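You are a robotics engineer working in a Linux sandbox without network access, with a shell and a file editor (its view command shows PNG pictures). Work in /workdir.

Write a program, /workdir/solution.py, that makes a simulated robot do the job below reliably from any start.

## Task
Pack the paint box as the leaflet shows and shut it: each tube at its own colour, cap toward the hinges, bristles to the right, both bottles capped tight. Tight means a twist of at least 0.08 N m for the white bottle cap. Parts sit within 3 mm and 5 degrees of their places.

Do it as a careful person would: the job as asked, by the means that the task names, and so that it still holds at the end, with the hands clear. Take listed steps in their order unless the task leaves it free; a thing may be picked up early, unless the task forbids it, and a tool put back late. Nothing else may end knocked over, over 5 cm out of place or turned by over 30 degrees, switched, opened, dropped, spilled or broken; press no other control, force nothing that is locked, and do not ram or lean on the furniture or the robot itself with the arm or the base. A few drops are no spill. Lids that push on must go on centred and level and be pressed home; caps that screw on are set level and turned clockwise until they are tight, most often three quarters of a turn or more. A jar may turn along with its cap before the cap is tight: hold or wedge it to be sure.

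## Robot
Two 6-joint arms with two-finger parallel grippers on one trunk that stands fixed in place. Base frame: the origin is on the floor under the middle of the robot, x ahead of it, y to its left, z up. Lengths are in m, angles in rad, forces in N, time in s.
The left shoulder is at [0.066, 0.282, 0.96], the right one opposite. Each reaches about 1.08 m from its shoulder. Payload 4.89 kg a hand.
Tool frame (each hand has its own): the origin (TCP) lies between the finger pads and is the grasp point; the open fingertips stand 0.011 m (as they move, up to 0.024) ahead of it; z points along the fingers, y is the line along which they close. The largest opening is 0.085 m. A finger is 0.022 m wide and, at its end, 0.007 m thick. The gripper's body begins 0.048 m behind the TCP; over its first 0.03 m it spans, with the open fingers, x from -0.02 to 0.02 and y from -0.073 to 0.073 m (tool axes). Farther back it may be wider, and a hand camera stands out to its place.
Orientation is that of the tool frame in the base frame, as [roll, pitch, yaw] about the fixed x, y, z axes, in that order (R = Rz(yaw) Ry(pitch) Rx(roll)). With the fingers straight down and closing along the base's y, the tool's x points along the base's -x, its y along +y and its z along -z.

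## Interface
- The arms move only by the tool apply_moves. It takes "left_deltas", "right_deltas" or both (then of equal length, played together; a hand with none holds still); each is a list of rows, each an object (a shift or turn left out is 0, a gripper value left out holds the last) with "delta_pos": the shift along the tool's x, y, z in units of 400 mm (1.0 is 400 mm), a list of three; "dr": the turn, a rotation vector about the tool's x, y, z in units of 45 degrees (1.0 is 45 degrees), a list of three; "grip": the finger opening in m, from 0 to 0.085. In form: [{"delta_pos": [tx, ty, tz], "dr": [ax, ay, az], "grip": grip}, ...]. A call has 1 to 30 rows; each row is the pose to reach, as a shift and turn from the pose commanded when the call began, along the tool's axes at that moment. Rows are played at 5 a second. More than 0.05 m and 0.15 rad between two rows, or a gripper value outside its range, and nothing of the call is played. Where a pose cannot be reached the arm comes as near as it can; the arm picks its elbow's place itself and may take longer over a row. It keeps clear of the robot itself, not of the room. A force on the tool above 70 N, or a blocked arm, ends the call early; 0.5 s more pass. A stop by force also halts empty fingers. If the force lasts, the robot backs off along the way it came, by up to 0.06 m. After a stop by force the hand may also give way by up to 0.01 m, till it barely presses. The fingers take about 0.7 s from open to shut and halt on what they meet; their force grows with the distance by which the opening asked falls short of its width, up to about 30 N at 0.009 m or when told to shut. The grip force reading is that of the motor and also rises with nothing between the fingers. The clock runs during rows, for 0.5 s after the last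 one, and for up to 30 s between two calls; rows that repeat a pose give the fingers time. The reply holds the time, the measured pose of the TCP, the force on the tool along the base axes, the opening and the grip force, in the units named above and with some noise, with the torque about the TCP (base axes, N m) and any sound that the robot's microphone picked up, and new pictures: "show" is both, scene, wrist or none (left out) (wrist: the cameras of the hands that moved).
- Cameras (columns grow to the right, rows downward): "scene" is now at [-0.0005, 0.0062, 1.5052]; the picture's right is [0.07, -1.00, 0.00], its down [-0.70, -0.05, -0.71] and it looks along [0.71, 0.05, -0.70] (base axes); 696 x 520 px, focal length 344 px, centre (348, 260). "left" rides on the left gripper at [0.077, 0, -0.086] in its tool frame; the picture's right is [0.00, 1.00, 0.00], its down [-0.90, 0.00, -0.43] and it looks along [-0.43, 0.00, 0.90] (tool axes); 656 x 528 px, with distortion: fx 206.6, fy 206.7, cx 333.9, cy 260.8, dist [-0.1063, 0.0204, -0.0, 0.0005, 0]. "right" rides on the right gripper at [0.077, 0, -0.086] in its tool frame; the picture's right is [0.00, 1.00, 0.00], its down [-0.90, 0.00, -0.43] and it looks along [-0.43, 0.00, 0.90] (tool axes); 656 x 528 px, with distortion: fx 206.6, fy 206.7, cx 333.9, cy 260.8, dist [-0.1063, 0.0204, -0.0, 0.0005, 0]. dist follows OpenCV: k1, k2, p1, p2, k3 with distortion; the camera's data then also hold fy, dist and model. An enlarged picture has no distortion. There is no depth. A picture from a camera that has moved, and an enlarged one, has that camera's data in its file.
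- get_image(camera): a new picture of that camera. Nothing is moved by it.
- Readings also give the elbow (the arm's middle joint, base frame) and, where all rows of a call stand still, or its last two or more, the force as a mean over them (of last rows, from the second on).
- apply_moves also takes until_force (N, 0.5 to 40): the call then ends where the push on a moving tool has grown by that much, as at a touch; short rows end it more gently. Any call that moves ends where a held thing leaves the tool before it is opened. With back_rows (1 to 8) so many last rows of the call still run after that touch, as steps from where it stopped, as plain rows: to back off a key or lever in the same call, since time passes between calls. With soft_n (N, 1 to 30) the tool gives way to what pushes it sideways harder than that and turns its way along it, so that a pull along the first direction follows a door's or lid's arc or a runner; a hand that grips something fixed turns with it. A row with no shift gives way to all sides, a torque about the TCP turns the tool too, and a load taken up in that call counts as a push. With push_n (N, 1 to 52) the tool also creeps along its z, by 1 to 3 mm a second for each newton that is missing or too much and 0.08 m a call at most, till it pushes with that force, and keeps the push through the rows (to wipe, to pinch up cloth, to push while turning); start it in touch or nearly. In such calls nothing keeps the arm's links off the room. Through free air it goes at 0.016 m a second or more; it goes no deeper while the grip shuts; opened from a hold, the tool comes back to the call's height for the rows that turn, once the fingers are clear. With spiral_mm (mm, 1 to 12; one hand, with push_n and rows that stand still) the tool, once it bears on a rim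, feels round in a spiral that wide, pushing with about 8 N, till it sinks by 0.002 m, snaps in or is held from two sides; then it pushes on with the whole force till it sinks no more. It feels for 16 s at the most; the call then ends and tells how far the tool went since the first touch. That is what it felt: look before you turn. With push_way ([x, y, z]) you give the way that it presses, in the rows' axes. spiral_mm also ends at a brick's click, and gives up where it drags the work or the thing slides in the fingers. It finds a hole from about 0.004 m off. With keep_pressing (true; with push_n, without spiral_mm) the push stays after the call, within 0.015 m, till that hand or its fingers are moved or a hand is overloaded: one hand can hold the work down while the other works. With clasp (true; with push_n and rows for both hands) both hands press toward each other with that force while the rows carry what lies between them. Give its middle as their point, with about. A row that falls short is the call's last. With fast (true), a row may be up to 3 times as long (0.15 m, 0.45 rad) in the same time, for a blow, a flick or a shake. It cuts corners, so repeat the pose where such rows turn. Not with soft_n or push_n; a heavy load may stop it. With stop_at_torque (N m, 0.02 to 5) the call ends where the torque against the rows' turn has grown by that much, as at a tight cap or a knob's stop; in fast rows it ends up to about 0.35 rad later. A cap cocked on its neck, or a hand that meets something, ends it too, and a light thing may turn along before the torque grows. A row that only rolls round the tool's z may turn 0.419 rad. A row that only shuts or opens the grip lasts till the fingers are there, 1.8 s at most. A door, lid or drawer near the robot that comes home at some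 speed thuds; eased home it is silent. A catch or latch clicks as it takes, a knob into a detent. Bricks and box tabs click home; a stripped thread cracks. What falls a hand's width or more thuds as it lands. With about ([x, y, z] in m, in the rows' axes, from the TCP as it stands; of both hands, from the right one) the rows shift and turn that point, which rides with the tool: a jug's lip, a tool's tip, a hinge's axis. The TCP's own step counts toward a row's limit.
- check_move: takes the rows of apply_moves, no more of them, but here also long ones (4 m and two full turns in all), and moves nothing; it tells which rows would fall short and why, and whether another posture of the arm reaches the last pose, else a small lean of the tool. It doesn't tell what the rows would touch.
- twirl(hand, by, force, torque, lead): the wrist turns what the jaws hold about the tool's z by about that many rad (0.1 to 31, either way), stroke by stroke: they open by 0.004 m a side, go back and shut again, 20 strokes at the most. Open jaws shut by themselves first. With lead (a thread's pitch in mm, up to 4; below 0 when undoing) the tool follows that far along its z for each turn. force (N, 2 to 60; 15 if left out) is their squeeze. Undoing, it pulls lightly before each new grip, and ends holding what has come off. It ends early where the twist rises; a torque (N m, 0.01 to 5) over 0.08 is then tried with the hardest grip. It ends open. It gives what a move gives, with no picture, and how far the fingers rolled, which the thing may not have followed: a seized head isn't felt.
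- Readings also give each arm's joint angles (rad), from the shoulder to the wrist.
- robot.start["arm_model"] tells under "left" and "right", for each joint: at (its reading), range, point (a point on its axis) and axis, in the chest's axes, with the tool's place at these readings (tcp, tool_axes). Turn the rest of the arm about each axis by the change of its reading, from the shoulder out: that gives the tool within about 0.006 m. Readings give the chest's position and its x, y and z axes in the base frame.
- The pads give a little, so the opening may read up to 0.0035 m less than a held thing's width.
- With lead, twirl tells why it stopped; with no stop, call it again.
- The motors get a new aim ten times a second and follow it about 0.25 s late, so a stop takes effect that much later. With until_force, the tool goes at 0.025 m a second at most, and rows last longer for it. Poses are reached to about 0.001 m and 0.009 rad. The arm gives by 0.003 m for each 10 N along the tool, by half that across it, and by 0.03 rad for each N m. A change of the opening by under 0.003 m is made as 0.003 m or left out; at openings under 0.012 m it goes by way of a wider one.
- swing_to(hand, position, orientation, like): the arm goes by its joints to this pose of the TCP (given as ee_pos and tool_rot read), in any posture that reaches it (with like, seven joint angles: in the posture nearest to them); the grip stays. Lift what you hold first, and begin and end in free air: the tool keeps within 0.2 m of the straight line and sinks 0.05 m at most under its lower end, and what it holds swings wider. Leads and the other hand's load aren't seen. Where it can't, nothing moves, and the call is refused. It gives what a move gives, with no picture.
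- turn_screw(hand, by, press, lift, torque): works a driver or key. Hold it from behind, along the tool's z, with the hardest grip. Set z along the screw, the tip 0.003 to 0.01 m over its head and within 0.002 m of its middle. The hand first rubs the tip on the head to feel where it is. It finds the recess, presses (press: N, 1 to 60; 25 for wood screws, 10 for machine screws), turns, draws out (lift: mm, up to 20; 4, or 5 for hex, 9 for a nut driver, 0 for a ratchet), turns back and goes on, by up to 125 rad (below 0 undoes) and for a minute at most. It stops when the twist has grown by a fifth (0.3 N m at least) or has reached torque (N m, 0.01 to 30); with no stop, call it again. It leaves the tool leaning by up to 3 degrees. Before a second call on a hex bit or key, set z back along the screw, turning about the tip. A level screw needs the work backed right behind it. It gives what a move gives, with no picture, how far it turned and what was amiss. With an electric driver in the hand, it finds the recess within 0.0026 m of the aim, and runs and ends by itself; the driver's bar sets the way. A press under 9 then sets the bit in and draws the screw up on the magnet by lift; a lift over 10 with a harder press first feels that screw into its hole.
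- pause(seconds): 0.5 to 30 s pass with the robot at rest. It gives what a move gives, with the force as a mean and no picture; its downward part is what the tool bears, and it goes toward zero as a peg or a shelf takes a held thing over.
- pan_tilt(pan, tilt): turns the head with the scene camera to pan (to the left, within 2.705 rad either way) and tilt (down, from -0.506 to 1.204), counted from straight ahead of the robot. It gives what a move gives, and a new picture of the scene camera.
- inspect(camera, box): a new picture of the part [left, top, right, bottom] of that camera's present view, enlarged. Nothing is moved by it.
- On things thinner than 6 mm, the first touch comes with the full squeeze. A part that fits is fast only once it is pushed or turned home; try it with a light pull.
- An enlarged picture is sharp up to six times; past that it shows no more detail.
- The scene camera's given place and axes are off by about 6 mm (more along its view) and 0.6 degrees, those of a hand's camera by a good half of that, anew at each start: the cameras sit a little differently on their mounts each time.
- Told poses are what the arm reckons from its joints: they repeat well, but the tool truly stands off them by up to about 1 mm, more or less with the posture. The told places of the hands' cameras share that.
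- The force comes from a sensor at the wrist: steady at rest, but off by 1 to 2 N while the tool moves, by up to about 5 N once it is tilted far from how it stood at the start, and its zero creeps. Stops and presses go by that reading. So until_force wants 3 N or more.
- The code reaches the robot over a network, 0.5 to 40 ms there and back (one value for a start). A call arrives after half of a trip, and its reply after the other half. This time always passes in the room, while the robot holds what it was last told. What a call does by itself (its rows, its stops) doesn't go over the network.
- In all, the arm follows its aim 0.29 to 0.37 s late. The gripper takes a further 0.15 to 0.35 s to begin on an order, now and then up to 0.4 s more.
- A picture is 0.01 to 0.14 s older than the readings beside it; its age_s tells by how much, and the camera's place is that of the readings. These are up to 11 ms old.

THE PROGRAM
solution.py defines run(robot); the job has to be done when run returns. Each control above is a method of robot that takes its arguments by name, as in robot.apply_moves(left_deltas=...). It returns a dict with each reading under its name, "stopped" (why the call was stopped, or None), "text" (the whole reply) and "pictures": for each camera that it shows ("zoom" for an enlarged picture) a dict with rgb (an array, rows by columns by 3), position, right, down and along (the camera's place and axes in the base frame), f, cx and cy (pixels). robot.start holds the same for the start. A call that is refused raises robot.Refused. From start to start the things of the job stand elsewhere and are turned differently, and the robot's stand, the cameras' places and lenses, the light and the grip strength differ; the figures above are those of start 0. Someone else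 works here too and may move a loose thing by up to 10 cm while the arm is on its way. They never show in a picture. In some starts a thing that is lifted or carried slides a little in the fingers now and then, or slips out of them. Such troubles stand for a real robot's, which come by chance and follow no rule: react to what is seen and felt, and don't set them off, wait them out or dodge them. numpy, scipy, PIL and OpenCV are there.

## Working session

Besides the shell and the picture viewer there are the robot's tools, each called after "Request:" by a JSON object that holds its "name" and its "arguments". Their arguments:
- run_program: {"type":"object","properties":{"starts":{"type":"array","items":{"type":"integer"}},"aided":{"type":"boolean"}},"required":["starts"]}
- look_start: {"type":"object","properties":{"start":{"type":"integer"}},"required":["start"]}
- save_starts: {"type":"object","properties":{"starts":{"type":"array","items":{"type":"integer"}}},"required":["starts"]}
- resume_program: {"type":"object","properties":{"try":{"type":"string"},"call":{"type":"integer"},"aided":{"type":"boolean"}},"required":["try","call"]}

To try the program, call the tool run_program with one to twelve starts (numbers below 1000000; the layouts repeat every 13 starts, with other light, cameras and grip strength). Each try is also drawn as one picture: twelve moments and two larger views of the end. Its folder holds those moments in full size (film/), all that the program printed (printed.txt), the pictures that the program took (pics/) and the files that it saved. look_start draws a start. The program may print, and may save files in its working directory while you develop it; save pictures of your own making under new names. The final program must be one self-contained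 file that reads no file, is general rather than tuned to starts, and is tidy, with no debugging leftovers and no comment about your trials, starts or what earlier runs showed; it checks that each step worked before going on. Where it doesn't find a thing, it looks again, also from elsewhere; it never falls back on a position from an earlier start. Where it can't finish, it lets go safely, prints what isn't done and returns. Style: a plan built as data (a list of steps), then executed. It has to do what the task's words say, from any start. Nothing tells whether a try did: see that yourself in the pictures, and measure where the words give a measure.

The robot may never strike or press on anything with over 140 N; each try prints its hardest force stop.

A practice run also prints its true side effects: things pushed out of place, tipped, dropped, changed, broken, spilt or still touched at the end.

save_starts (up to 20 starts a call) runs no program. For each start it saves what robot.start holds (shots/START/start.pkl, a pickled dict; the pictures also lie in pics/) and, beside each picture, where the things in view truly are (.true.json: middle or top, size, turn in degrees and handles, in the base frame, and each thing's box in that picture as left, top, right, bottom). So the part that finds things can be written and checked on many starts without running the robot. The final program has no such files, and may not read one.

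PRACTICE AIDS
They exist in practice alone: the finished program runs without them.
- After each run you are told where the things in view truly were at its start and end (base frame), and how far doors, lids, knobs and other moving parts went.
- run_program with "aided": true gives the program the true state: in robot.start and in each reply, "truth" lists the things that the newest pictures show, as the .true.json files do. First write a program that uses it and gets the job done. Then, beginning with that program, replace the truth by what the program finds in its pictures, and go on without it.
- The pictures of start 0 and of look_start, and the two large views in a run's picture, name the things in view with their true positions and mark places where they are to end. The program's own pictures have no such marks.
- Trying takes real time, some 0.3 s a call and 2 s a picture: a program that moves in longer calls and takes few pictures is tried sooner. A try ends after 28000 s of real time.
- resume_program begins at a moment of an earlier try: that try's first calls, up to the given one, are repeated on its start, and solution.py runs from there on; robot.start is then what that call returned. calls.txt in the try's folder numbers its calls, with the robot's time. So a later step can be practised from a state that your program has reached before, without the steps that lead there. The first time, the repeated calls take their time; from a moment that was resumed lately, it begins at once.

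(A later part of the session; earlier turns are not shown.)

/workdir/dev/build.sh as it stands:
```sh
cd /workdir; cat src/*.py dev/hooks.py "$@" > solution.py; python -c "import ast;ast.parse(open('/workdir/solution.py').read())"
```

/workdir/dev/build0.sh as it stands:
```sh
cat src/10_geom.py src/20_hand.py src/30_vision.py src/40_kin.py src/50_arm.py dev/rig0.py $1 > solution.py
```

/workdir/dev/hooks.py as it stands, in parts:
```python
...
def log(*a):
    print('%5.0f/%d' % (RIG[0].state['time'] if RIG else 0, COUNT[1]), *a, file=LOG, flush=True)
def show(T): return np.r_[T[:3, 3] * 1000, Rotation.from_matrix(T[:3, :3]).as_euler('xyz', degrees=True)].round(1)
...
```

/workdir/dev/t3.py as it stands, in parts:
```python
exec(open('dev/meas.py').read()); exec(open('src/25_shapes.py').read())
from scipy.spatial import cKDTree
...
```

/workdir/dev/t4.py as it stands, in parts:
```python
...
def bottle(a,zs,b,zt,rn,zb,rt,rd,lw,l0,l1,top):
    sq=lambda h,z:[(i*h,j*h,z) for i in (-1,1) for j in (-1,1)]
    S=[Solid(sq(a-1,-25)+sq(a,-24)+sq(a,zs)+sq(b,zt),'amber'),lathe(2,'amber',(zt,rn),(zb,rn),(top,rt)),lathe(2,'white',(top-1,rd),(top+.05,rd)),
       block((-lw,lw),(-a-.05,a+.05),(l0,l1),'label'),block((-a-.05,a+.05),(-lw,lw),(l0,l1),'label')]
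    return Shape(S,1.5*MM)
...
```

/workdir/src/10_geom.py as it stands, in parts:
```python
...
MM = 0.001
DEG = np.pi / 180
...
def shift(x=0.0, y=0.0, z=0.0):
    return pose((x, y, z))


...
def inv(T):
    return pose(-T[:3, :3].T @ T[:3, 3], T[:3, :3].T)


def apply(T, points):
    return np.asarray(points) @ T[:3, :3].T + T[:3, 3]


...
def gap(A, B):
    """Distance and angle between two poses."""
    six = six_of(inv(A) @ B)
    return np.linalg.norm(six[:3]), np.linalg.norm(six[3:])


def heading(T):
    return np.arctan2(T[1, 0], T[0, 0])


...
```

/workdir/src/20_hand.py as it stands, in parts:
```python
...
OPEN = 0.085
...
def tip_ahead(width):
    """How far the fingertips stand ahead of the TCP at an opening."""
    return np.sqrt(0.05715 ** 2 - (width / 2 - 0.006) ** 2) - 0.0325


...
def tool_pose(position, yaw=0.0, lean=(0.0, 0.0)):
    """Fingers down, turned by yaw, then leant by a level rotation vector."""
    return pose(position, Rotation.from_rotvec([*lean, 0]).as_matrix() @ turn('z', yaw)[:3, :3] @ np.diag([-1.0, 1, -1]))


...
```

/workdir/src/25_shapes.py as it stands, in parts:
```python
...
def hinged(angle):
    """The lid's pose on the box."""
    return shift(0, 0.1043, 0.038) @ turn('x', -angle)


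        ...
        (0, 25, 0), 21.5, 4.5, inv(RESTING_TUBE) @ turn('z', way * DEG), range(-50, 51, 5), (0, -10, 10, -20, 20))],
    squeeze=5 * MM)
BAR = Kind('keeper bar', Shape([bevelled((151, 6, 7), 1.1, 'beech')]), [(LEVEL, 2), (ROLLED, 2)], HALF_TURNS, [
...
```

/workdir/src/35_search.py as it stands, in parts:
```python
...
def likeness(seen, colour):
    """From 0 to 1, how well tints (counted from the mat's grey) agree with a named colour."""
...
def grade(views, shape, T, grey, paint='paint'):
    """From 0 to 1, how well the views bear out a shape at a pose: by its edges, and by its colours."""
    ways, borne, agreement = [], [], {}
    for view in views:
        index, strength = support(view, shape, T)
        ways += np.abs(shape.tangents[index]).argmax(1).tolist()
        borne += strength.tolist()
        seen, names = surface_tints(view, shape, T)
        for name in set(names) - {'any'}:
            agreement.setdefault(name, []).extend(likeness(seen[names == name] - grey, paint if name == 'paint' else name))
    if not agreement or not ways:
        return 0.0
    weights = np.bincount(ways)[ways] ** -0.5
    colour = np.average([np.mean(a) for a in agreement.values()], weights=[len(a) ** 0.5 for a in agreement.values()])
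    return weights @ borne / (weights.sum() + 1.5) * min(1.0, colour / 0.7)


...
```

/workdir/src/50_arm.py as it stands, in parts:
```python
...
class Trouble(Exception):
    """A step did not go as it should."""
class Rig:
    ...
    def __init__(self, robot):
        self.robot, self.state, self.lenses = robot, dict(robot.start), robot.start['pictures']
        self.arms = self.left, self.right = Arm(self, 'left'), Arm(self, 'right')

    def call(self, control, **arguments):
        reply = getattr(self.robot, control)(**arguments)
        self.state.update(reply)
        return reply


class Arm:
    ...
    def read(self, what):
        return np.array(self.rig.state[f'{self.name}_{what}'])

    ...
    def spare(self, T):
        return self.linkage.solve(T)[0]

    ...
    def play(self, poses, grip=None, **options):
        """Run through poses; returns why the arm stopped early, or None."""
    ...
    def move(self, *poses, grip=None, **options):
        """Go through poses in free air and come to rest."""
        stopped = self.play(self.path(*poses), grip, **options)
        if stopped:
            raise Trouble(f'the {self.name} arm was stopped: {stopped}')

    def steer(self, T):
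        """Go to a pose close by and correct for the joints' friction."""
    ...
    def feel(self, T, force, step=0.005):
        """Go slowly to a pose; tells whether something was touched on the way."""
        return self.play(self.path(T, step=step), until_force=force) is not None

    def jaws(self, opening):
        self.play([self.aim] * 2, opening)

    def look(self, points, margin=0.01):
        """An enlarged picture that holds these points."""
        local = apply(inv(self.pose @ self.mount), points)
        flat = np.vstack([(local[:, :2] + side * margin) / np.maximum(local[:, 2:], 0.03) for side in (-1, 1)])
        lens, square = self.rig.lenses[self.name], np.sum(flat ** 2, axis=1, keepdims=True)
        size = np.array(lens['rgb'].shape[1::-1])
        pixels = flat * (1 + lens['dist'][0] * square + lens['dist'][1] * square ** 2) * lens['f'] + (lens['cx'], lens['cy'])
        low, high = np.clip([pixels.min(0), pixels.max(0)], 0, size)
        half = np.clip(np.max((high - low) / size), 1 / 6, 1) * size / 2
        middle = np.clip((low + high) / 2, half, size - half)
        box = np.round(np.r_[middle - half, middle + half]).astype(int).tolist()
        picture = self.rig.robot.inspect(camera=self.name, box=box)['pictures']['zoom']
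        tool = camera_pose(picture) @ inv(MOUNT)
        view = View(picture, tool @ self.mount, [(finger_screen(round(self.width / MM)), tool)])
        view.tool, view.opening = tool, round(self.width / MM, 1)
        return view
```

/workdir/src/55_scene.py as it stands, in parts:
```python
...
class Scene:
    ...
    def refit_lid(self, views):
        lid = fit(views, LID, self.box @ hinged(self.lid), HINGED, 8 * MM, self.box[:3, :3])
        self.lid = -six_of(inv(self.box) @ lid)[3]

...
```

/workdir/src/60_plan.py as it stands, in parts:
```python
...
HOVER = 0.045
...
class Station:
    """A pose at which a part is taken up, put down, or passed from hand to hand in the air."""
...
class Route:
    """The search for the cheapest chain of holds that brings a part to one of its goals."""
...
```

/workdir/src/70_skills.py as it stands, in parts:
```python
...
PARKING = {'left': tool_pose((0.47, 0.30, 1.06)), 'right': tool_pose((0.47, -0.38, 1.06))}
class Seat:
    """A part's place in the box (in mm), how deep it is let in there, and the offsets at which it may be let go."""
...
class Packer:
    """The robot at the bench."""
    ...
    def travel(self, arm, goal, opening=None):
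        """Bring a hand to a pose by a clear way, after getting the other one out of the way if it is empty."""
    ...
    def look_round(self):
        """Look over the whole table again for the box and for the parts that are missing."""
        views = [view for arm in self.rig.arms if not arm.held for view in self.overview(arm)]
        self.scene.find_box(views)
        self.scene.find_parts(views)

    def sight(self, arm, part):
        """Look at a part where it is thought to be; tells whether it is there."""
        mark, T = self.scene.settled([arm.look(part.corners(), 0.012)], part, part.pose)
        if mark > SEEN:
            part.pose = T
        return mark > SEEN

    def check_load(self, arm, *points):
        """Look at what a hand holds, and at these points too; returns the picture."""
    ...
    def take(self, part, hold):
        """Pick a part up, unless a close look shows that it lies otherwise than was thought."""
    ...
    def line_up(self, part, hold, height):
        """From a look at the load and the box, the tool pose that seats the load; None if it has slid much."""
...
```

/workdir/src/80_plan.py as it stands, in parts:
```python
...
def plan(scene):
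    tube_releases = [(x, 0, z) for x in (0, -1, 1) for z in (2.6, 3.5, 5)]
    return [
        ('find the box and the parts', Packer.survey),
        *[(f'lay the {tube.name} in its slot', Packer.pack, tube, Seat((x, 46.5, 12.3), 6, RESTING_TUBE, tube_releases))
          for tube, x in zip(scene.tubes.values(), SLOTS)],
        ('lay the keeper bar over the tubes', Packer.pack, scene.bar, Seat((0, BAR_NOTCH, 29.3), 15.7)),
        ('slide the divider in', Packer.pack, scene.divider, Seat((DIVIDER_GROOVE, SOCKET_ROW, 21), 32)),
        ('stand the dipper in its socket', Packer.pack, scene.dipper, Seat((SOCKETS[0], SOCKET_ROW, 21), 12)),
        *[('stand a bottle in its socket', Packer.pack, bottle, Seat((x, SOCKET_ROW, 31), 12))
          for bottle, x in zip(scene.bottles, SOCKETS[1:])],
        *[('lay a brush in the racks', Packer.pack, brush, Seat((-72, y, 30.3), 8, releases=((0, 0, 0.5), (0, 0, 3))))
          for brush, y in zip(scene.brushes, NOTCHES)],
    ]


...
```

View /workdir/tmp/a.png

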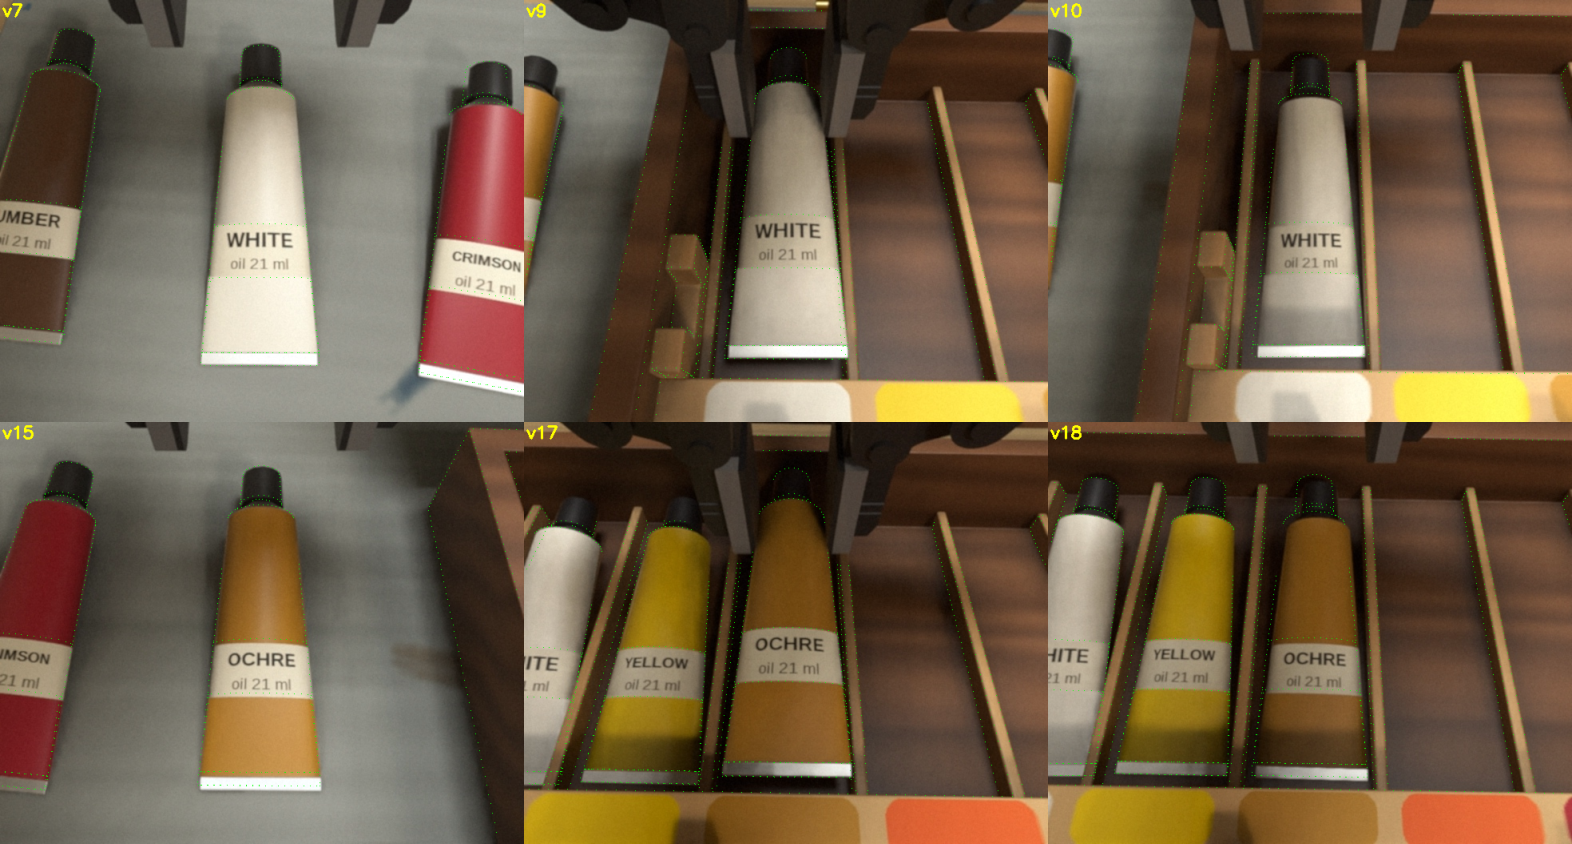

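```bash
cd /workdir && python - <<'E'
import os; os.chdir('/workdir')
def sub(f,a,b):
    s=open(f).read(); assert s.count(a)==1,(f,a,s.count(a)); open(f,'w').write(s.replace(a,b))
sub('src/35_search.py','''        for name in set(names) - {'any'}:
            agreement.setdefault(name, []).extend(likeness(seen[names == name] - grey, paint if name == 'paint' else name))
''','''        shadow = np.float32([0.5 * (gap(view.camera, T)[0] < 0.24), 0, 0])
        for name in set(names) - {'any'}:
            lit, shaded = (likeness(seen[names == name] - grey + lift, paint if name == 'paint' else name) for lift in (0, shadow))
            agreement.setdefault(name, []).extend(np.maximum(lit, shaded))
''')
sub('src/25_shapes.py','squeeze=5 * MM','squeeze=4.5 * MM')
sub('src/50_arm.py','''    def look(self, points''','''    def twirl(self, **settings):
        reply = self.rig.call('twirl', hand=self.name, **settings)
        self.aim = self.pose
        return reply

    def look(self, points''')
E
cat > src/75_closing.py <<'E'

    def screw_on(self, cap, bottle):
        scene = self.scene
        neck = (inv(scene.box) @ bottle.pose)[:2, 3] / MM
        seat = Seat((*neck, 51.3), 11)
        for _ in range(8):
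            if cap.pose is None:
                self.look_round()
                continue
            holds = Route(scene, self.rig.arms, cap, [Station(scene.box @ seat.pose, final=True, most_lean=2 * DEG)]).holds()
            if not holds:
                raise Trouble('there is no way to move the cap')
            hold = holds[0]
            arm = hold.arm
            if arm.held is not cap:
                self.take(cap, hold)
                continue
            self.travel(arm, shift(z=HOVER) @ hold.tool)
            entry = seat.depth + 3 * MM
            if self.line_up(cap, hold, entry) is None or self.line_up(cap, hold, entry) is None:
                continue
            correction = arm.aim @ inv(shift(z=entry) @ hold.tool)
            arm.feel(correction @ shift(z=-2 * MM) @ hold.tool, 4, step=0.0015)
            self.check_load(arm)
            log('cap set', show(inv(scene.box) @ cap.pose))
            for _ in range(2):
                reply = arm.twirl(by=12, torque=0.14, lead=2.5)
                log(reply['stopped'], arm.width, show(inv(scene.box) @ arm.pose))
                if reply['stopped']:
                    break
            cap.pose = arm.pose @ arm.in_hand
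            arm.held = None
            arm.move(shift(z=HOVER) @ arm.aim)
            self.sight(arm, cap)
            log('cap end', show(inv(scene.box) @ cap.pose))
            return

    def at_tab(self, angle):
        """The tool's pose when its fingertips pinch the sides of the lid's tab, with the lid so far open."""
        box = self.scene.box
        pivot = apply(box @ hinged(angle), (0, -0.2165, 0.01375))
        lean = np.interp(angle, (0, 95 * DEG), (50 * DEG, 25 * DEG))
        return tool_pose(pivot, heading(box) + np.pi / 2, box[:2, 0] * lean) @ shift(z=4 * MM - tip_ahead(0.039))

    def shut_lid(self):
        scene = self.scene
        arc = np.array([self.at_tab(angle) for angle in np.linspace(scene.lid, 0, 10)])
        arm = max(self.rig.arms, key=lambda arm: arm.spare(arc).min())
        self.travel(arm, arc[0] @ shift(z=-0.06), 0.06)
        view = arm.look(apply(scene.box @ hinged(scene.lid), [(-0.08, -0.22, 0), (0.08, -0.22, 0), (0, -0.1, 0)]))
        scene.refit_lid([view])
        log('lid', scene.lid / DEG)
        arm.steer(self.at_tab(scene.lid) @ shift(z=-0.02))
        arm.feel(self.at_tab(scene.lid), 5)
        arm.jaws(0.034)
        for part in np.split(np.linspace(scene.lid, 6 * DEG, 36), 6):
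            arm.play([self.at_tab(angle) for angle in part])
            log('arc', part[-1] / DEG, arm.read('force'), arm.read('wrist_torque'), arm.width)
        arm.play([self.at_tab(angle) for angle in np.linspace(6 * DEG, -0.5 * DEG, 14)], until_force=6)
        log('down', (arm.pose - self.at_tab(0))[:3, 3] * 1000, arm.read('force'))
        arm.jaws(0.06)
        arm.move(arm.aim @ shift(z=-0.06))
        scene.lid = 0.0
        view = arm.look(apply(scene.box, [(-0.08, -0.11, 0), (0.08, -0.11, 0), (0, -0.1, 0.08)]))
        scene.refit_lid([view])
        log('lid', scene.lid / DEG)
        press = tool_pose(apply(scene.box, (0, -0.085, 0.0713 + tip_ahead(0))), heading(scene.box) + np.pi / 2)
        self.travel(arm, shift(z=0.02) @ press, 0.0)
        for force in (8, 12, 12, 12):
            arm.feel(shift(z=-0.02) @ press, force, step=0.0015)
            log('press', (arm.pose - press)[2, 3] * 1000)
        arm.move(shift(z=0.06) @ press)
        self.travel(arm, self.at_tab(0) @ shift(z=-0.06), OPEN)
        view = arm.look(apply(scene.box, [(-0.08, -0.11, 0), (0.08, -0.11, 0), (0, -0.1, 0.08)]))
        scene.refit_lid([view])
        log('lid', scene.lid / DEG)
        self.travel(arm, PARKING[arm.name])
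E
python - <<'E'
import os; os.chdir('/workdir')
def sub(f,a,b):
    s=open(f).read(); assert s.count(a)==1,(f,a,s.count(a)); open(f,'w').write(s.replace(a,b))
sub('src/80_plan.py','''        *[('lay a brush''','''        *[('screw a cap on tight', Packer.screw_on, cap, bottle) for cap, bottle in zip(scene.caps, scene.bottles)],
        *[('lay a brush''')
sub('src/80_plan.py','''NOTCHES)],
''','''NOTCHES)],
        ('shut the lid', Packer.shut_lid),
''')
E
cat >> dev/hooks.py <<'E'
def snapshot(pk, i):
    S = pk.scene
    pickle.dump(dict(step=i, call=COUNT[1], bench=S.bench, box=S.box, lid=S.lid, grey=S.grey, poses=[p.pose for p in S.parts], arms=[(a.aim, a.mount, a.held and S.parts.index(a.held), a.in_hand, a.held_width) for a in pk.rig.arms],
                     state={k: v for k, v in pk.rig.state.items() if k != 'pictures'}, lenses={k: {**v, 'rgb': v['rgb'].shape} for k, v in pk.rig.lenses.items()}), open('s%02d.pkl' % i, 'wb'))
RESUME = None
_plan0 = plan
def plan(scene):
    def logged(i, words, action):
        def f(pk, *a):
            snapshot(pk, i); log('== step', i, words); return action(pk, *a)
        return f
    steps = [(w, logged(i, w, act), *a) for i, (w, act, *a) in enumerate(_plan0(scene))]
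    return steps[RESUME['step']:] if RESUME else steps
_pinit = Packer.__init__
def _resumed(self, robot):
    if RESUME:
        class R:
            start = {**RESUME['state'], 'pictures': {k: {**v, 'rgb': np.zeros(v['rgb'], np.uint8)} for k, v in RESUME['lenses'].items()}}
            def __getattr__(s, n): return getattr(robot, n)
        _pinit(self, R()); S = self.scene; COUNT[1] = RESUME['call']
        S.bench, S.box, S.lid, S.grey = (RESUME[k] for k in ('bench', 'box', 'lid', 'grey'))
        for p, T in zip(S.parts, RESUME['poses']): p.pose = T
        for a, (aim, mount, held, in_hand, w) in zip(self.rig.arms, RESUME['arms']):
            a.aim, a.mount, a.held, a.in_hand, a.held_width = aim, mount, None if held is None else S.parts[held], in_hand, w
    else: _pinit(self, robot)
Packer.__init__ = _resumed
E
cat > dev/res.sh <<'E'
# res.sh run step [extra files]: build a solution that resumes at a step; prints the call number
cd /workdir; r=$(ls -d runs/*$1 | tail -1); n=$2; shift; shift
python - <<P > tmp/res.py
import base64,pickle,sys
b=open('$r/s%02d.pkl'%$n,'rb').read(); print('import base64\nRESUME = pickle.loads(base64.b64decode(%r))'%base64.b64encode(b)); print('$r call',pickle.loads(b)['call'],file=sys.stderr)
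P
sh dev/build.sh tmp/res.py "$@"
E
sh dev/build.sh; tail -3 runs/011_start2/calls.txt | cut -c1-200
```

```text
83 125.7 s apply_moves
84 127.0 s apply_moves
85 127.0 s inspect
```

Request:
{"name": "run_program", "arguments": {"starts": [0,4,5,6]}}

```text
start 0: the program ran to its end; ended at 68 s after 32 calls; force stops 0; side effects: none; picture: runs/012_start0/film.png
truly, at the start (base frame, m): walnut paint box middle [0.829, 0.086, 0.771], turned -93.0 degrees; small white paint tube middle [0.909, 0.419, 0.758], turned -88.0 degrees; small yellow paint tube middle [0.766, 0.366, 0.758], turned -88.0 degrees; small ochre paint tube middle [0.902, 0.297, 0.758], turned -93.0 degrees; small orange paint tube middle [0.773, 0.488, 0.758], turned -98.0 degrees; small crimson paint tube middle [0.905, 0.358, 0.758], turned -98.0 degrees; small violet paint tube middle [0.762, 0.305, 0.758], turned -98.0 degrees; small blue paint tube middle [0.769, 0.427, 0.758], turned -93.0 degrees; small umber paint tube middle [0.913, 0.48, 0.758], turned -93.0 degrees; tube keeper bar middle [0.654, 0.077, 0.757], turned -82.0 degrees; box divider middle [0.886, -0.313, 0.767], turned -93.0 degrees; box dipper middle [0.815, -0.402, 0.755], turned 122.0 degrees; square medium bottle middle [0.921, -0.135, 0.777], turned -93.0 degrees; square medium bottle middle [0.958, -0.206, 0.777], turned -133.0 degrees; short black brush middle [0.681, -0.211, 0.768], turned -93.0 degrees; short black brush middle [0.721, -0.213, 0.768], turned -93.0 degrees
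truly, at the end (base frame, m): walnut paint box middle [0.829, 0.086, 0.771], turned -93.0 degrees; small white paint tube middle [0.909, 0.42, 0.758], turned -88.0 degrees; small yellow paint tube middle [0.766, 0.366, 0.758], turned -88.0 degrees; small ochre paint tube middle [0.902, 0.297, 0.758], turned -93.0 degrees; small orange paint tube middle [0.773, 0.488, 0.758], turned -98.0 degrees; small crimson paint tube middle [0.905, 0.358, 0.758], turned -98.0 degrees; small violet paint tube middle [0.762, 0.305, 0.758], turned -98.0 degrees; small blue paint tube middle [0.769, 0.427, 0.758], turned -93.0 degrees; small umber paint tube middle [0.913, 0.48, 0.758], turned -93.0 degrees; tube keeper bar middle [0.654, 0.077, 0.757], turned -82.0 degrees; box divider middle [0.886, -0.313, 0.767], turned -93.0 degrees; box dipper middle [0.815, -0.402, 0.755], turned 122.0 degrees; square medium bottle middle [0.921, -0.135, 0.777], turned -93.0 degrees; square medium bottle middle [0.958, -0.206, 0.777], turned -133.0 degrees; short black brush middle [0.681, -0.211, 0.768], turned -93.0 degrees; short black brush middle [0.721, -0.213, 0.768], turned -93.0 degrees
not done: lay the white tube in its slot the left arm was stopped: stopped in row 3 (left hand): the held thing left the tool; the commanded pose is now the measured one

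start 4: the program ran to its end; ended at 431 s after 316 calls; force stops 0; side effects: paints cap0 is still touched; picture: runs/012_start4/film.png
truly, at the start (base frame, m): walnut paint box middle [0.829, 0.116, 0.771], turned -92.0 degrees; small white paint tube middle [0.9, 0.451, 0.758], turned -87.0 degrees; small yellow paint tube middle [0.758, 0.395, 0.758], turned -87.0 degrees; small ochre paint tube middle [0.896, 0.329, 0.758], turned -92.0 degrees; small orange paint tube middle [0.762, 0.517, 0.758], turned -97.0 degrees; small crimson paint tube middle [0.898, 0.39, 0.758], turned -97.0 degrees; small violet paint tube middle [0.756, 0.334, 0.758], turned -97.0 degrees; small blue paint tube middle [0.76, 0.456, 0.758], turned -92.0 degrees; small umber paint tube middle [0.902, 0.512, 0.758], turned -92.0 degrees; tube keeper bar middle [0.67, 0.103, 0.759], turned 81.0 degrees; box divider middle [0.896, -0.281, 0.767], turned -92.0 degrees; box dipper middle [0.61, -0.232, 0.755], turned 35.0 degrees; square medium bottle middle [0.927, -0.102, 0.777], turned -92.0 degrees; square medium bottle middle [0.924, -0.18, 0.777], turned 17.0 degrees; short black brush middle [0.689, -0.184, 0.768], turned -92.0 degrees; short black brush middle [0.729, -0.186, 0.768], turned -92.0 degrees
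truly, at the end (base frame, m): walnut paint box middle [0.829, 0.116, 0.771], turned -92.0 degrees; small white paint tube middle [0.879, 0.24, 0.764], turned -91.0 degrees; small yellow paint tube middle [0.878, 0.205, 0.764], turned -92.0 degrees; small ochre paint tube middle [0.877, 0.169, 0.764], turned -92.0 degrees; small orange paint tube middle [0.876, 0.133, 0.764], turned -92.0 degrees; small crimson paint tube middle [0.875, 0.097, 0.764], turned -92.0 degrees; small violet paint tube middle [0.874, 0.062, 0.764], turned -92.0 degrees; small blue paint tube middle [0.872, 0.025, 0.764], turned -92.0 degrees; small umber paint tube middle [0.871, -0.009, 0.764], turned -91.0 degrees; tube keeper bar middle [0.623, 0.188, 0.746], turned 86.0 degrees; box divider middle [0.896, -0.281, 0.767], turned -92.0 degrees; box dipper middle [0.774, 0.079, 0.773], turned 34.0 degrees; square medium bottle middle [0.771, -0.011, 0.783], turned -92.0 degrees; square medium bottle middle [0.772, 0.035, 0.783], turned 88.0 degrees; short black brush middle [0.689, -0.184, 0.768], turned -92.0 degrees; short black brush middle [0.729, -0.186, 0.768], turned -92.0 degrees
not done: lay the umber tube in its slot there is no way to move the umber tube
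not done: lay the keeper bar over the tubes the keeper bar is not where it was
not done: slide the divider in the divider is not where it was
not done: screw a cap on tight the cap is not in the fingers as it was

start 5: the program ran to its end; ended at 306 s after 224 calls; force stops 0; side effects: paints divider is still touched; picture: runs/012_start5/film.png
truly, at the start (base frame, m): walnut paint box middle [0.825, 0.01, 0.771], turned -90.0 degrees; small white paint tube middle [0.885, 0.347, 0.758], turned -85.0 degrees; small yellow paint tube middle [0.745, 0.286, 0.758], turned -85.0 degrees; small ochre paint tube middle [0.885, 0.225, 0.758], turned -90.0 degrees; small orange paint tube middle [0.745, 0.408, 0.758], turned -95.0 degrees; small crimson paint tube middle [0.885, 0.286, 0.758], turned -95.0 degrees; small violet paint tube middle [0.745, 0.225, 0.758], turned -95.0 degrees; small blue paint tube middle [0.745, 0.347, 0.758], turned -90.0 degrees; small umber paint tube middle [0.885, 0.408, 0.758], turned -90.0 degrees; tube keeper bar middle [0.677, 0.01, 0.759], turned -90.0 degrees; box divider middle [0.905, -0.385, 0.767], turned -90.0 degrees; box dipper middle [0.894, -0.315, 0.767], turned -177.0 degrees; square medium bottle middle [0.93, -0.205, 0.777], turned -90.0 degrees; square medium bottle middle [1.012, -0.347, 0.765], turned -135.0 degrees; short black brush middle [0.695, -0.295, 0.768], turned -90.0 degrees; short black brush middle [0.735, -0.295, 0.768], turned -90.0 degrees
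truly, at the end (base frame, m): walnut paint box middle [0.825, 0.01, 0.771], turned -90.0 degrees; small white paint tube middle [0.871, 0.135, 0.764], turned -90.0 degrees; small yellow paint tube middle [0.87, 0.1, 0.764], turned -90.0 degrees; small ochre paint tube middle [0.871, 0.063, 0.764], turned -90.0 degrees; small orange paint tube middle [0.872, 0.026, 0.764], turned -90.0 degrees; small crimson paint tube middle [0.871, -0.011, 0.764], turned -90.0 degrees; small violet paint tube middle [0.871, -0.045, 0.764], turned -90.0 degrees; small blue paint tube middle [0.871, -0.082, 0.764], turned -90.0 degrees; small umber paint tube middle [0.606, -0.11, 0.746], turned -180.0 degrees; tube keeper bar middle [0.677, 0.01, 0.759], turned -90.0 degrees; box divider middle [0.77, -0.001, 0.818], turned -90.0 degrees; box dipper middle [0.894, -0.315, 0.767], turned -178.0 degrees; square medium bottle middle [0.93, -0.205, 0.777], turned -90.0 degrees; square medium bottle middle [1.012, -0.347, 0.765], turned -135.0 degrees; short black brush middle [0.695, -0.295, 0.769], turned -90.0 degrees; short black brush middle [0.735, -0.295, 0.769], turned -90.0 degrees
not done: lay the umber tube in its slot the umber tube is not in its place
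not done: lay the keeper bar over the tubes there is no way to move the keeper bar
not done: slide the divider in the divider is not in the fingers as it was

start 6: the program ran to its end; ended at 126 s after 74 calls; force stops 0; side effects: paints ochre is still touched; picture: runs/012_start6/film.png
truly, at the start (base frame, m): walnut paint box middle [0.825, -0.04, 0.771], turned -90.0 degrees; small white paint tube middle [0.886, 0.297, 0.758], turned -85.0 degrees; small yellow paint tube middle [0.746, 0.236, 0.758], turned -85.0 degrees; small ochre paint tube middle [0.886, 0.175, 0.758], turned -90.0 degrees; small orange paint tube middle [0.746, 0.358, 0.758], turned -95.0 degrees; small crimson paint tube middle [0.886, 0.236, 0.758], turned -95.0 degrees; small violet paint tube middle [0.746, 0.175, 0.758], turned -95.0 degrees; small blue paint tube middle [0.746, 0.297, 0.758], turned -90.0 degrees; small umber paint tube middle [0.886, 0.358, 0.758], turned -90.0 degrees; tube keeper bar middle [0.677, -0.04, 0.759], turned -90.0 degrees; box divider middle [0.905, -0.435, 0.767], turned -90.0 degrees; box dipper middle [0.639, -0.342, 0.755], turned 178.0 degrees; square medium bottle middle [0.945, -0.246, 0.777], turned -38.0 degrees; square medium bottle middle [0.957, -0.394, 0.777], turned 46.0 degrees; short black brush middle [0.695, -0.345, 0.768], turned -90.0 degrees; short black brush middle [0.735, -0.345, 0.768], turned -90.0 degrees
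truly, at the end (base frame, m): walnut paint box middle [0.825, -0.04, 0.771], turned -90.0 degrees; small white paint tube middle [0.605, 0.082, 0.746], turned 0.0 degrees; small yellow paint tube middle [0.872, 0.051, 0.764], turned -90.0 degrees; small ochre paint tube middle [0.87, 0.014, 0.811], turned -89.0 degrees; small orange paint tube middle [0.746, 0.358, 0.758], turned -95.0 degrees; small crimson paint tube middle [0.886, 0.236, 0.758], turned -95.0 degrees; small violet paint tube middle [0.746, 0.175, 0.758], turned -95.0 degrees; small blue paint tube middle [0.746, 0.297, 0.758], turned -90.0 degrees; small umber paint tube middle [0.886, 0.358, 0.758], turned -90.0 degrees; tube keeper bar middle [0.677, -0.04, 0.759], turned -90.0 degrees; box divider middle [0.905, -0.435, 0.767], turned -90.0 degrees; box dipper middle [0.639, -0.342, 0.755], turned 178.0 degrees; square medium bottle middle [0.945, -0.246, 0.777], turned -38.0 degrees; square medium bottle middle [0.957, -0.394, 0.777], turned 46.0 degrees; short black brush middle [0.695, -0.345, 0.768], turned -90.0 degrees; short black brush middle [0.735, -0.345, 0.768], turned -90.0 degrees
not done: lay the white tube in its slot there is no way to move the white tube
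not done: lay the ochre tube in its slot the ochre tube is not in the fingers as it was
```

```bash
cd /workdir; for s in 0 4 5 6; do echo "--- $s"; grep -v -e 'box v.* True' -e '  load' -e '  settled' -e '  jaws' -e 'feel False' -e route -e '== step' $(ls -d runs/*_start$s | tail -1)/log.txt | cut -c1-240; done
```

```text
--- 0
   68/32    > apply_moves stopped in row 3 (left hand): the held thing left the tool; the commanded pose is now the measured one
   68/32 TROUBLE the left arm was stopped: stopped in row 3 (left hand): the held thing left the tool; the commanded pose is now the measured one [59, 52, 66]
--- 4
   76/37 seated white tube True [ 0.7  0.7 -0.3  0.4  0.6  0.6]
  104/61 seated yellow tube True [-0.1  0.9 -0.1  0.1  0.5  0.2]
  133/85 seated ochre tube True [-0.5  0.1  0.2  0.2 -0.  -0.3]
  162/109 seated orange tube True [-0.6  0.6 -0.2  0.4  0.3  0.2]
  192/133 seated crimson tube True [ 0.   0.9  0.2  0.2  0.  -0.1]
  222/157 seated violet tube True [-0.7  0.8 -0.1  0.2  0.1  0.3]
  251/181 seated blue tube True [-0.3  0.4 -0.   0.1 -0.1 -0.5]
  283/205 seated umber tube False [-2.7  1.  -0.9  0.  -0.   0.3]
  283/205 TROUBLE there is no way to move the umber tube [70, 74, 74]
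  311/222    > apply_moves heard: thud
  314/225 TROUBLE the keeper bar is not where it was [27, 18, 26]
  316/227 TROUBLE the divider is not where it was [34, 35, 37]
  347/251 seated dipper True [-0.5 -0.2  1.5 -1.   0.8  3.8]
  383/279 seated bottle True [ 0.2 -0.5  0.4  0.1 -0.   0. ]
  413/303 seated bottle True [-0.3  0.4  0.5  0.1  0.1 -0.1]
  431/316 TROUBLE the cap is not in the fingers as it was [58, 14, 15]
--- 5
   72/37 seated white tube True [ 0.8  0.4 -0.5  0.4 -0.1 -0.6]
   99/61 seated yellow tube True [ 0.7 -0.5  0.3  0.   0.3  0.3]
  126/85 seated ochre tube True [ 0.1 -0.  -0.   0.  -0.6 -0.8]
  154/109 seated orange tube True [ 2.2  0.8 -0.2  0.1  0.5  0.5]
  183/133 seated crimson tube True [ 2.1  0.1 -0.1 -0.  -0.4 -0. ]
  211/157 seated violet tube True [ 0.6  0.7 -1.6  1.1  0.2 -0.2]
  228/169 seated blue tube False [ 0.4  6.2 45.4  3.7 -0.  -0.3]
  242/184 seated blue tube True [ 1.2  0.2 -0.7  0.4 -0.8 -0.7]
  261/196 seated umber tube False [ 0.3  8.9 46.3  1.3  0.1 -1.1]
  287/213 TROUBLE the umber tube is not in its place [73, 73, 86]
  287/213 TROUBLE there is no way to move the keeper bar [73, 73, 86]
  306/224 TROUBLE the divider is not in the fingers as it was [65, 27, 30]
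--- 6
   61/25 seated white tube False [-0.1  4.2 41.3 10.5  0.1 -0.1]
   80/39 TROUBLE there is no way to move the white tube [53, 49, 69]
  112/63 seated yellow tube True [-1.   0.7 -0.   0.2  0.1  0.1]
  126/74 TROUBLE the ochre tube is not in the fingers as it was [90, 36, 38]
```

```bash
cd /workdir && cut -c1-200 runs/012_start0/log.txt; echo; sed -n '1,32p' runs/012_start6/log.txt | cut -c1-220; tail -8 runs/012_start6/log.txt | cut -c1-200;  echo; sed -n '/step 7/,$p' runs/012_start5/log.txt | cut -c1-220
```

```text
    0/0 == step 0 find the box and the parts
   17/12   box v6 True [ 0.   4.4 -0.9  0.  -0.   0. ]
   17/12 == step 1 lay the white tube in its slot
   17/12 route white tube 0s l(0.93,0.42) y2 l0/-5 o12 c0.0 | l(0.91,0.21) y-3 l-0/-5 o2 c1.0
   48/15   settled v7 white tube [49, 53, 68] [  0.   -0.7   6.2  -2.9 -16.7   0.2]
   48/15 route white tube 0s l(0.93,0.43) y0 l-16/-2 o12 c0.2 | l(0.91,0.21) y-3 l-0/-5 o2 c1.0
   51/17   settled v8 white tube [54, 57, 68] [-1.4  0.   0.2 -0.2 23.4 -0.3]
   51/17 route white tube 0s l(0.93,0.42) y2 l7/-2 o12 c0.0 | l(0.91,0.21) y-3 l-0/-5 o2 c1.0
   53/19   settled v9 white tube [53, 46, 69] [ 2.6  0.2  0.6 -1.2 17.1  1.2]
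   53/19 route white tube 0s l(0.93,0.41) y4 l24/0 o12 c0.5 | l(0.91,0.21) y-3 l-0/-5 o2 c1.0
   56/21   settled v10 white tube [47, 55, 65] [  1.5   0.1  -0.1   1.5 -28.9   0. ]
   56/21 route white tube 0s l(0.93,0.42) y2 l-5/-3 o12 c0.0 | l(0.91,0.21) y-3 l-0/-5 o2 c1.0
   58/23   settled v11 white tube [61, 54, 68] [-2.6 -0.2  0.2  2.2  4.8 -1.1]
   58/23 route white tube 0s l(0.93,0.42) y1 l0/-5 o12 c0.0 | l(0.91,0.21) y-3 l-0/-5 o2 c1.0
   60/25   settled v12 white tube [59, 52, 66] [ 0.1 -0.2 -0.1 -0.   0.   0.1]
   66/30   feel False [-0.2 -0.4 -0.1] [-0.1  0.1  0.8]
   68/31   jaws 17.0 -> 18.4 2.4 [0.1 0.3 1.8]
   68/32    > apply_moves stopped in row 3 (left hand): the held thing left the tool; the commanded pose is now the measured one
   68/32 TROUBLE the left arm was stopped: stopped in row 3 (left hand): the held thing left the tool; the commanded pose is now the measured one [59, 52, 66]

    0/0 == step 0 find the box and the parts
   16/12   box v6 True [-0.4  4.3 -0.2 -0.   0.  -0.3]
   16/12 == step 1 lay the white tube in its slot
   16/12 route white tube 0s l(0.91,0.30) y5 l-1/-5 o12 c0.0 | l(0.90,0.09) y-0 l-0/-5 o2 c1.0
   48/15   settled v7 white tube [78, 78, 79] [ 0.1  0.   0.3  0.3  1.4 -0.1]
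   54/20   feel False [-0.1  0.1 -0.4] [ 0.3 -0.3  0.7]
   55/21   jaws 17.0 -> 20.0 11.8 [ 0.5 -0.2  0.8]
   56/22 route white tube 0s l(0.90,0.09) y-0 l0/-5 o2 c1.1
   60/24   load v8 [31, 63] [  1.7   0.1   6.1   0.  -10.4  -0.1]
   60/24   box v8 True [ 0.6  0.2  0.6  0.  -0.   0.2]
   61/25 seated white tube False [-0.1  4.2 41.3 10.5  0.1 -0.1]
   61/25 route white tube 1s l(0.60,0.11) y90 l-5/0 o6 c0.3 | l(0.60,0.11) y90 l5/-0 o12 c0.3 | l(0.90,0.09) y-0 l-0/-5 o2 c1.0
   65/27   load v9 [62, 63] [ 0.  -0.1  0.  -0.  -0.   0. ]
   68/29   feel False [-0.   0.5  0.5] [-0.2  0.1  2.9]
   70/30   jaws 27.5 -> 28.1 0.1 [0.5 0.4 0.4]
   71/31 route white tube 0s l(0.60,0.11) y90 l5/-0 o12 c0.3 | l(0.90,0.09) y-0 l-0/-5 o2 c1.0
   73/33   settled v10 white tube [44, 43, 56] [ 0.3 -0.4  5.  -2.3 25.  -0.3]
   73/33 route white tube 1s l(0.61,0.10) y91 l7/25 o12 c1.3 | l(0.89,0.09) y-0 l-0/-10 o2 c1.0
   75/35   settled v11 white tube [39, 57, 76] [  2.1   3.   -5.9   2.2 -32.1  -0.2]
   75/35 route white tube 0s l(0.60,0.11) y89 l5/-7 o12 c0.3 | l(0.90,0.09) y-0 l-0/-5 o2 c1.0
   78/37   settled v12 white tube [57, 54, 73] [ 0.6 -0.2  0.7 -1.1 21.5  0.2]
   78/37 route white tube 1s l(0.61,0.11) y90 l9/14 o7 c1.7 | l(0.89,0.09) y-0 l-0/-10 o2 c1.0
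   80/39   settled v13 white tube [53, 49, 69] [ 0.4  0.1 -0.5  0.2 23.5  0.8]
   80/39 route white tube 2s 
   80/39 TROUBLE there is no way to move the white tube [53, 49, 69]
   80/39 == step 2 lay the yellow tube in its slot
   80/39 route yellow tube 0s l(0.77,0.24) y5 l-1/-10 o12 c0.1 | l(0.89,0.05) y-0 l-0/-10 o6 c0.6
   86/41   settled v14 yellow tube [90, 90, 91] [ 0.3 -0.4  0.8 -0.3  2.3 -0. ]
   92/46   feel False [ 0.   0.3 -0.5] [-0.3  0.1  0.3]
   95/47   jaws 17.0 -> 20.7 11.8 [-0.4  0.1  0.2]
   96/48 route yellow tube 0s l(0.89,0.05) y-0 l0/-10 o6 c0.8
   99/50   load v15 [60, 66] [ 0.7  0.   0.3  0.   0.  -0.4]
  112/63 seated yellow tube True [-1.   0.7 -0.   0.2  0.1  0.1]
  112/63 == step 3 lay the ochre tube in its slot
  112/63 route ochre tube 0s l(0.91,0.18) y-0 l-3/-15 o12 c0.1 | l(0.89,0.01) y0 l0/-15 o6 c0.7
  114/65   settled v18 ochre tube [89, 89, 90] [0.3 0.4 0.3 0.4 2.7 0.4]
  121/70   feel False [-0.4 -0.1 -0.4] [-0.6  0.2  0.7]
  122/71   jaws 17.0 -> 20.4 14.5 [-0.6  0.3  0.6]
  124/72 route ochre tube 0s l(0.89,0.01) y-0 l0/-15 o6 c0.9
  126/74 TROUBLE the ochre tube is not in the fingers as it was [90, 36, 38]

  211/157 == step 7 lay the blue tube in its slot
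  211/157 route blue tube 0s l(0.77,0.35) y0 l-1/-25 o12 c0.4 | l(0.89,-0.08) y0 l0/-25 o6 c1.2
  214/159   settled v31 blue tube [87, 87, 87] [-0.1 -0.6  1.3  0.2  1.1 -0.1]
  220/164   feel False [-0.5 -0.3 -0.1] [0.  0.9 2. ]
  222/165   jaws 17.0 -> 19.7 9.0 [0.2 1.3 4.2]
  223/166 route blue tube 0s l(0.89,-0.08) y-0 l-0/-25 o6 c1.1
  227/168   load v32 [21, 66] [ 1.2  0.7  2.5  0.1 -3.8  0.2]
  227/168   box v32 True [-0.6 -0.   0.6 -0.  -0.   0. ]
  228/169 seated blue tube False [ 0.4  6.2 45.4  3.7 -0.  -0.3]
  228/169 route blue tube 0s l(0.89,-0.08) y0 l-0/-21 o6 c1.2
  230/171   load v33 [65, 65] [ 0.   0.  -0.   0.1  0.   0. ]
  230/171   box v33 True [ 0.2 -0.   0.1  0.   0.  -0. ]
  234/176   load v34 [63, 59] [ 0.   0.1 -0.1  0.1  0.   0.1]
  234/176   box v34 True [ 0.2  0.1 -0.1  0.  -0.  -0. ]
  240/181   feel False [ 0.1 -1.1  0.3] [0.4 0.7 1.5]
  241/182   jaws 27.5 -> 27.5 0.1 [0.5 0.9 1.9]
  242/184   box v35 True [-0.   0.1 -0.6 -0.  -0.   0. ]
  242/184 seated blue tube True [ 1.2  0.2 -0.7  0.4 -0.8 -0.7]
  242/184 == step 8 lay the umber tube in its slot
  242/184 route umber tube 0s l(0.91,0.41) y0 l-2/-29 o12 c0.6 | l(0.89,-0.12) y-0 l-0/-30 o2 c1.9
  246/186   settled v36 umber tube [86, 86, 87] [ 0.2 -0.9  1.8  1.1  1.9 -0.1]
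  253/191   feel False [-0.5 -0.7  0. ] [0.2 1.6 2. ]
  254/192   jaws 17.0 -> 20.3 11.4 [0.2 1.4 2.3]
  255/193 route umber tube 0s l(0.89,-0.12) y0 l-0/-30 o2 c1.9
  260/195   load v37 [41, 49] [-0.6  0.7  2.8  0.3 -1.3  1. ]
  260/195   box v37 True [-0.2  0.1  1.1 -0.  -0.   0. ]
  261/196 seated umber tube False [ 0.3  8.9 46.3  1.3  0.1 -1.1]
  261/196 route umber tube 1s l(0.60,-0.13) y-89 l-29/-0 o6 c0.8 | r(0.61,-0.13) y-90 l-5/-0 o12 c0.3 | r(0.90,-0.12) y-0 l-0/-5 o2 c1.0
  267/198   load v38 [72, 72] [ 0.2 -0.   0.   0.  -0.   0.2]
  270/200   feel False [ 0.1 -1.1  0.1] [-1.1  3.1  2.3]
  271/201   jaws 27.5 -> 27.5 0.1 [-1.3  3.1  2.4]
  272/202 route umber tube 0s r(0.61,-0.13) y-90 l-5/-0 o12 c0.3 | r(0.90,-0.12) y-0 l-0/-5 o2 c1.0
  280/205   settled v39 umber tube [73, 73, 83] [-0.9 -0.3 -0.9 -0.2 12.2  0.4]
  280/205 route umber tube 1s r(0.60,-0.13) y-88 l-5/-12 o12 c1.1 | r(0.90,-0.12) y-0 l-0/-5 o2 c1.0
  282/207   settled v40 umber tube [77, 77, 87] [ -0.4   0.2   0.1   0.  -17.6  -0.4]
  282/207 route umber tube 0s r(0.61,-0.13) y-90 l-5/5 o12 c0.3 | r(0.90,-0.12) y-0 l-0/-5 o2 c1.0
  284/209   settled v41 umber tube [74, 74, 86] [ 0.4  0.1  0.1  0.1 13.   0.3]
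  284/209 route umber tube 0s r(0.60,-0.13) y-89 l-5/-8 o12 c0.3 | r(0.90,-0.12) y-0 l-0/-5 o2 c1.0
  285/211   settled v42 umber tube [75, 75, 87] [ -0.4  -0.   -0.3  -0.  -14.3  -0.4]
  285/211 route umber tube 0s r(0.61,-0.13) y-91 l-5/7 o12 c0.3 | r(0.90,-0.12) y-0 l-0/-5 o2 c1.0
  287/213   settled v43 umber tube [73, 73, 86] [ 0.5 -0.2 -0.  -0.  13.9  0.3]
  287/213 TROUBLE the umber tube is not in its place [73, 73, 86]
  287/213 == step 9 lay the keeper bar over the tubes
  287/213 route keeper bar 3s 
  287/213 TROUBLE there is no way to move the keeper bar [73, 73, 86]
  287/213 == step 10 slide the divider in
  287/213 route divider 0s r(0.91,-0.38) y0 l1/2 o12 c0.0 | r(0.77,-0.00) y-0 l-0/0 o6 c0.0
  293/215   settled v44 divider [65, 65, 65] [-0.4 -0.9  1.3 -1.6  0.5 -0.2]
  299/220   feel False [-0.7 -0.1  0.2] [-0.3  0.7 -0.1]
  301/221   jaws -5.0 -> 4.1 28.0 [-0.2  1.6  0.3]
  302/222 route divider 0s r(0.77,-0.00) y-0 l0/-0 o6 c0.0
  306/224 TROUBLE the divider is not in the fingers as it was [65, 27, 30]
```

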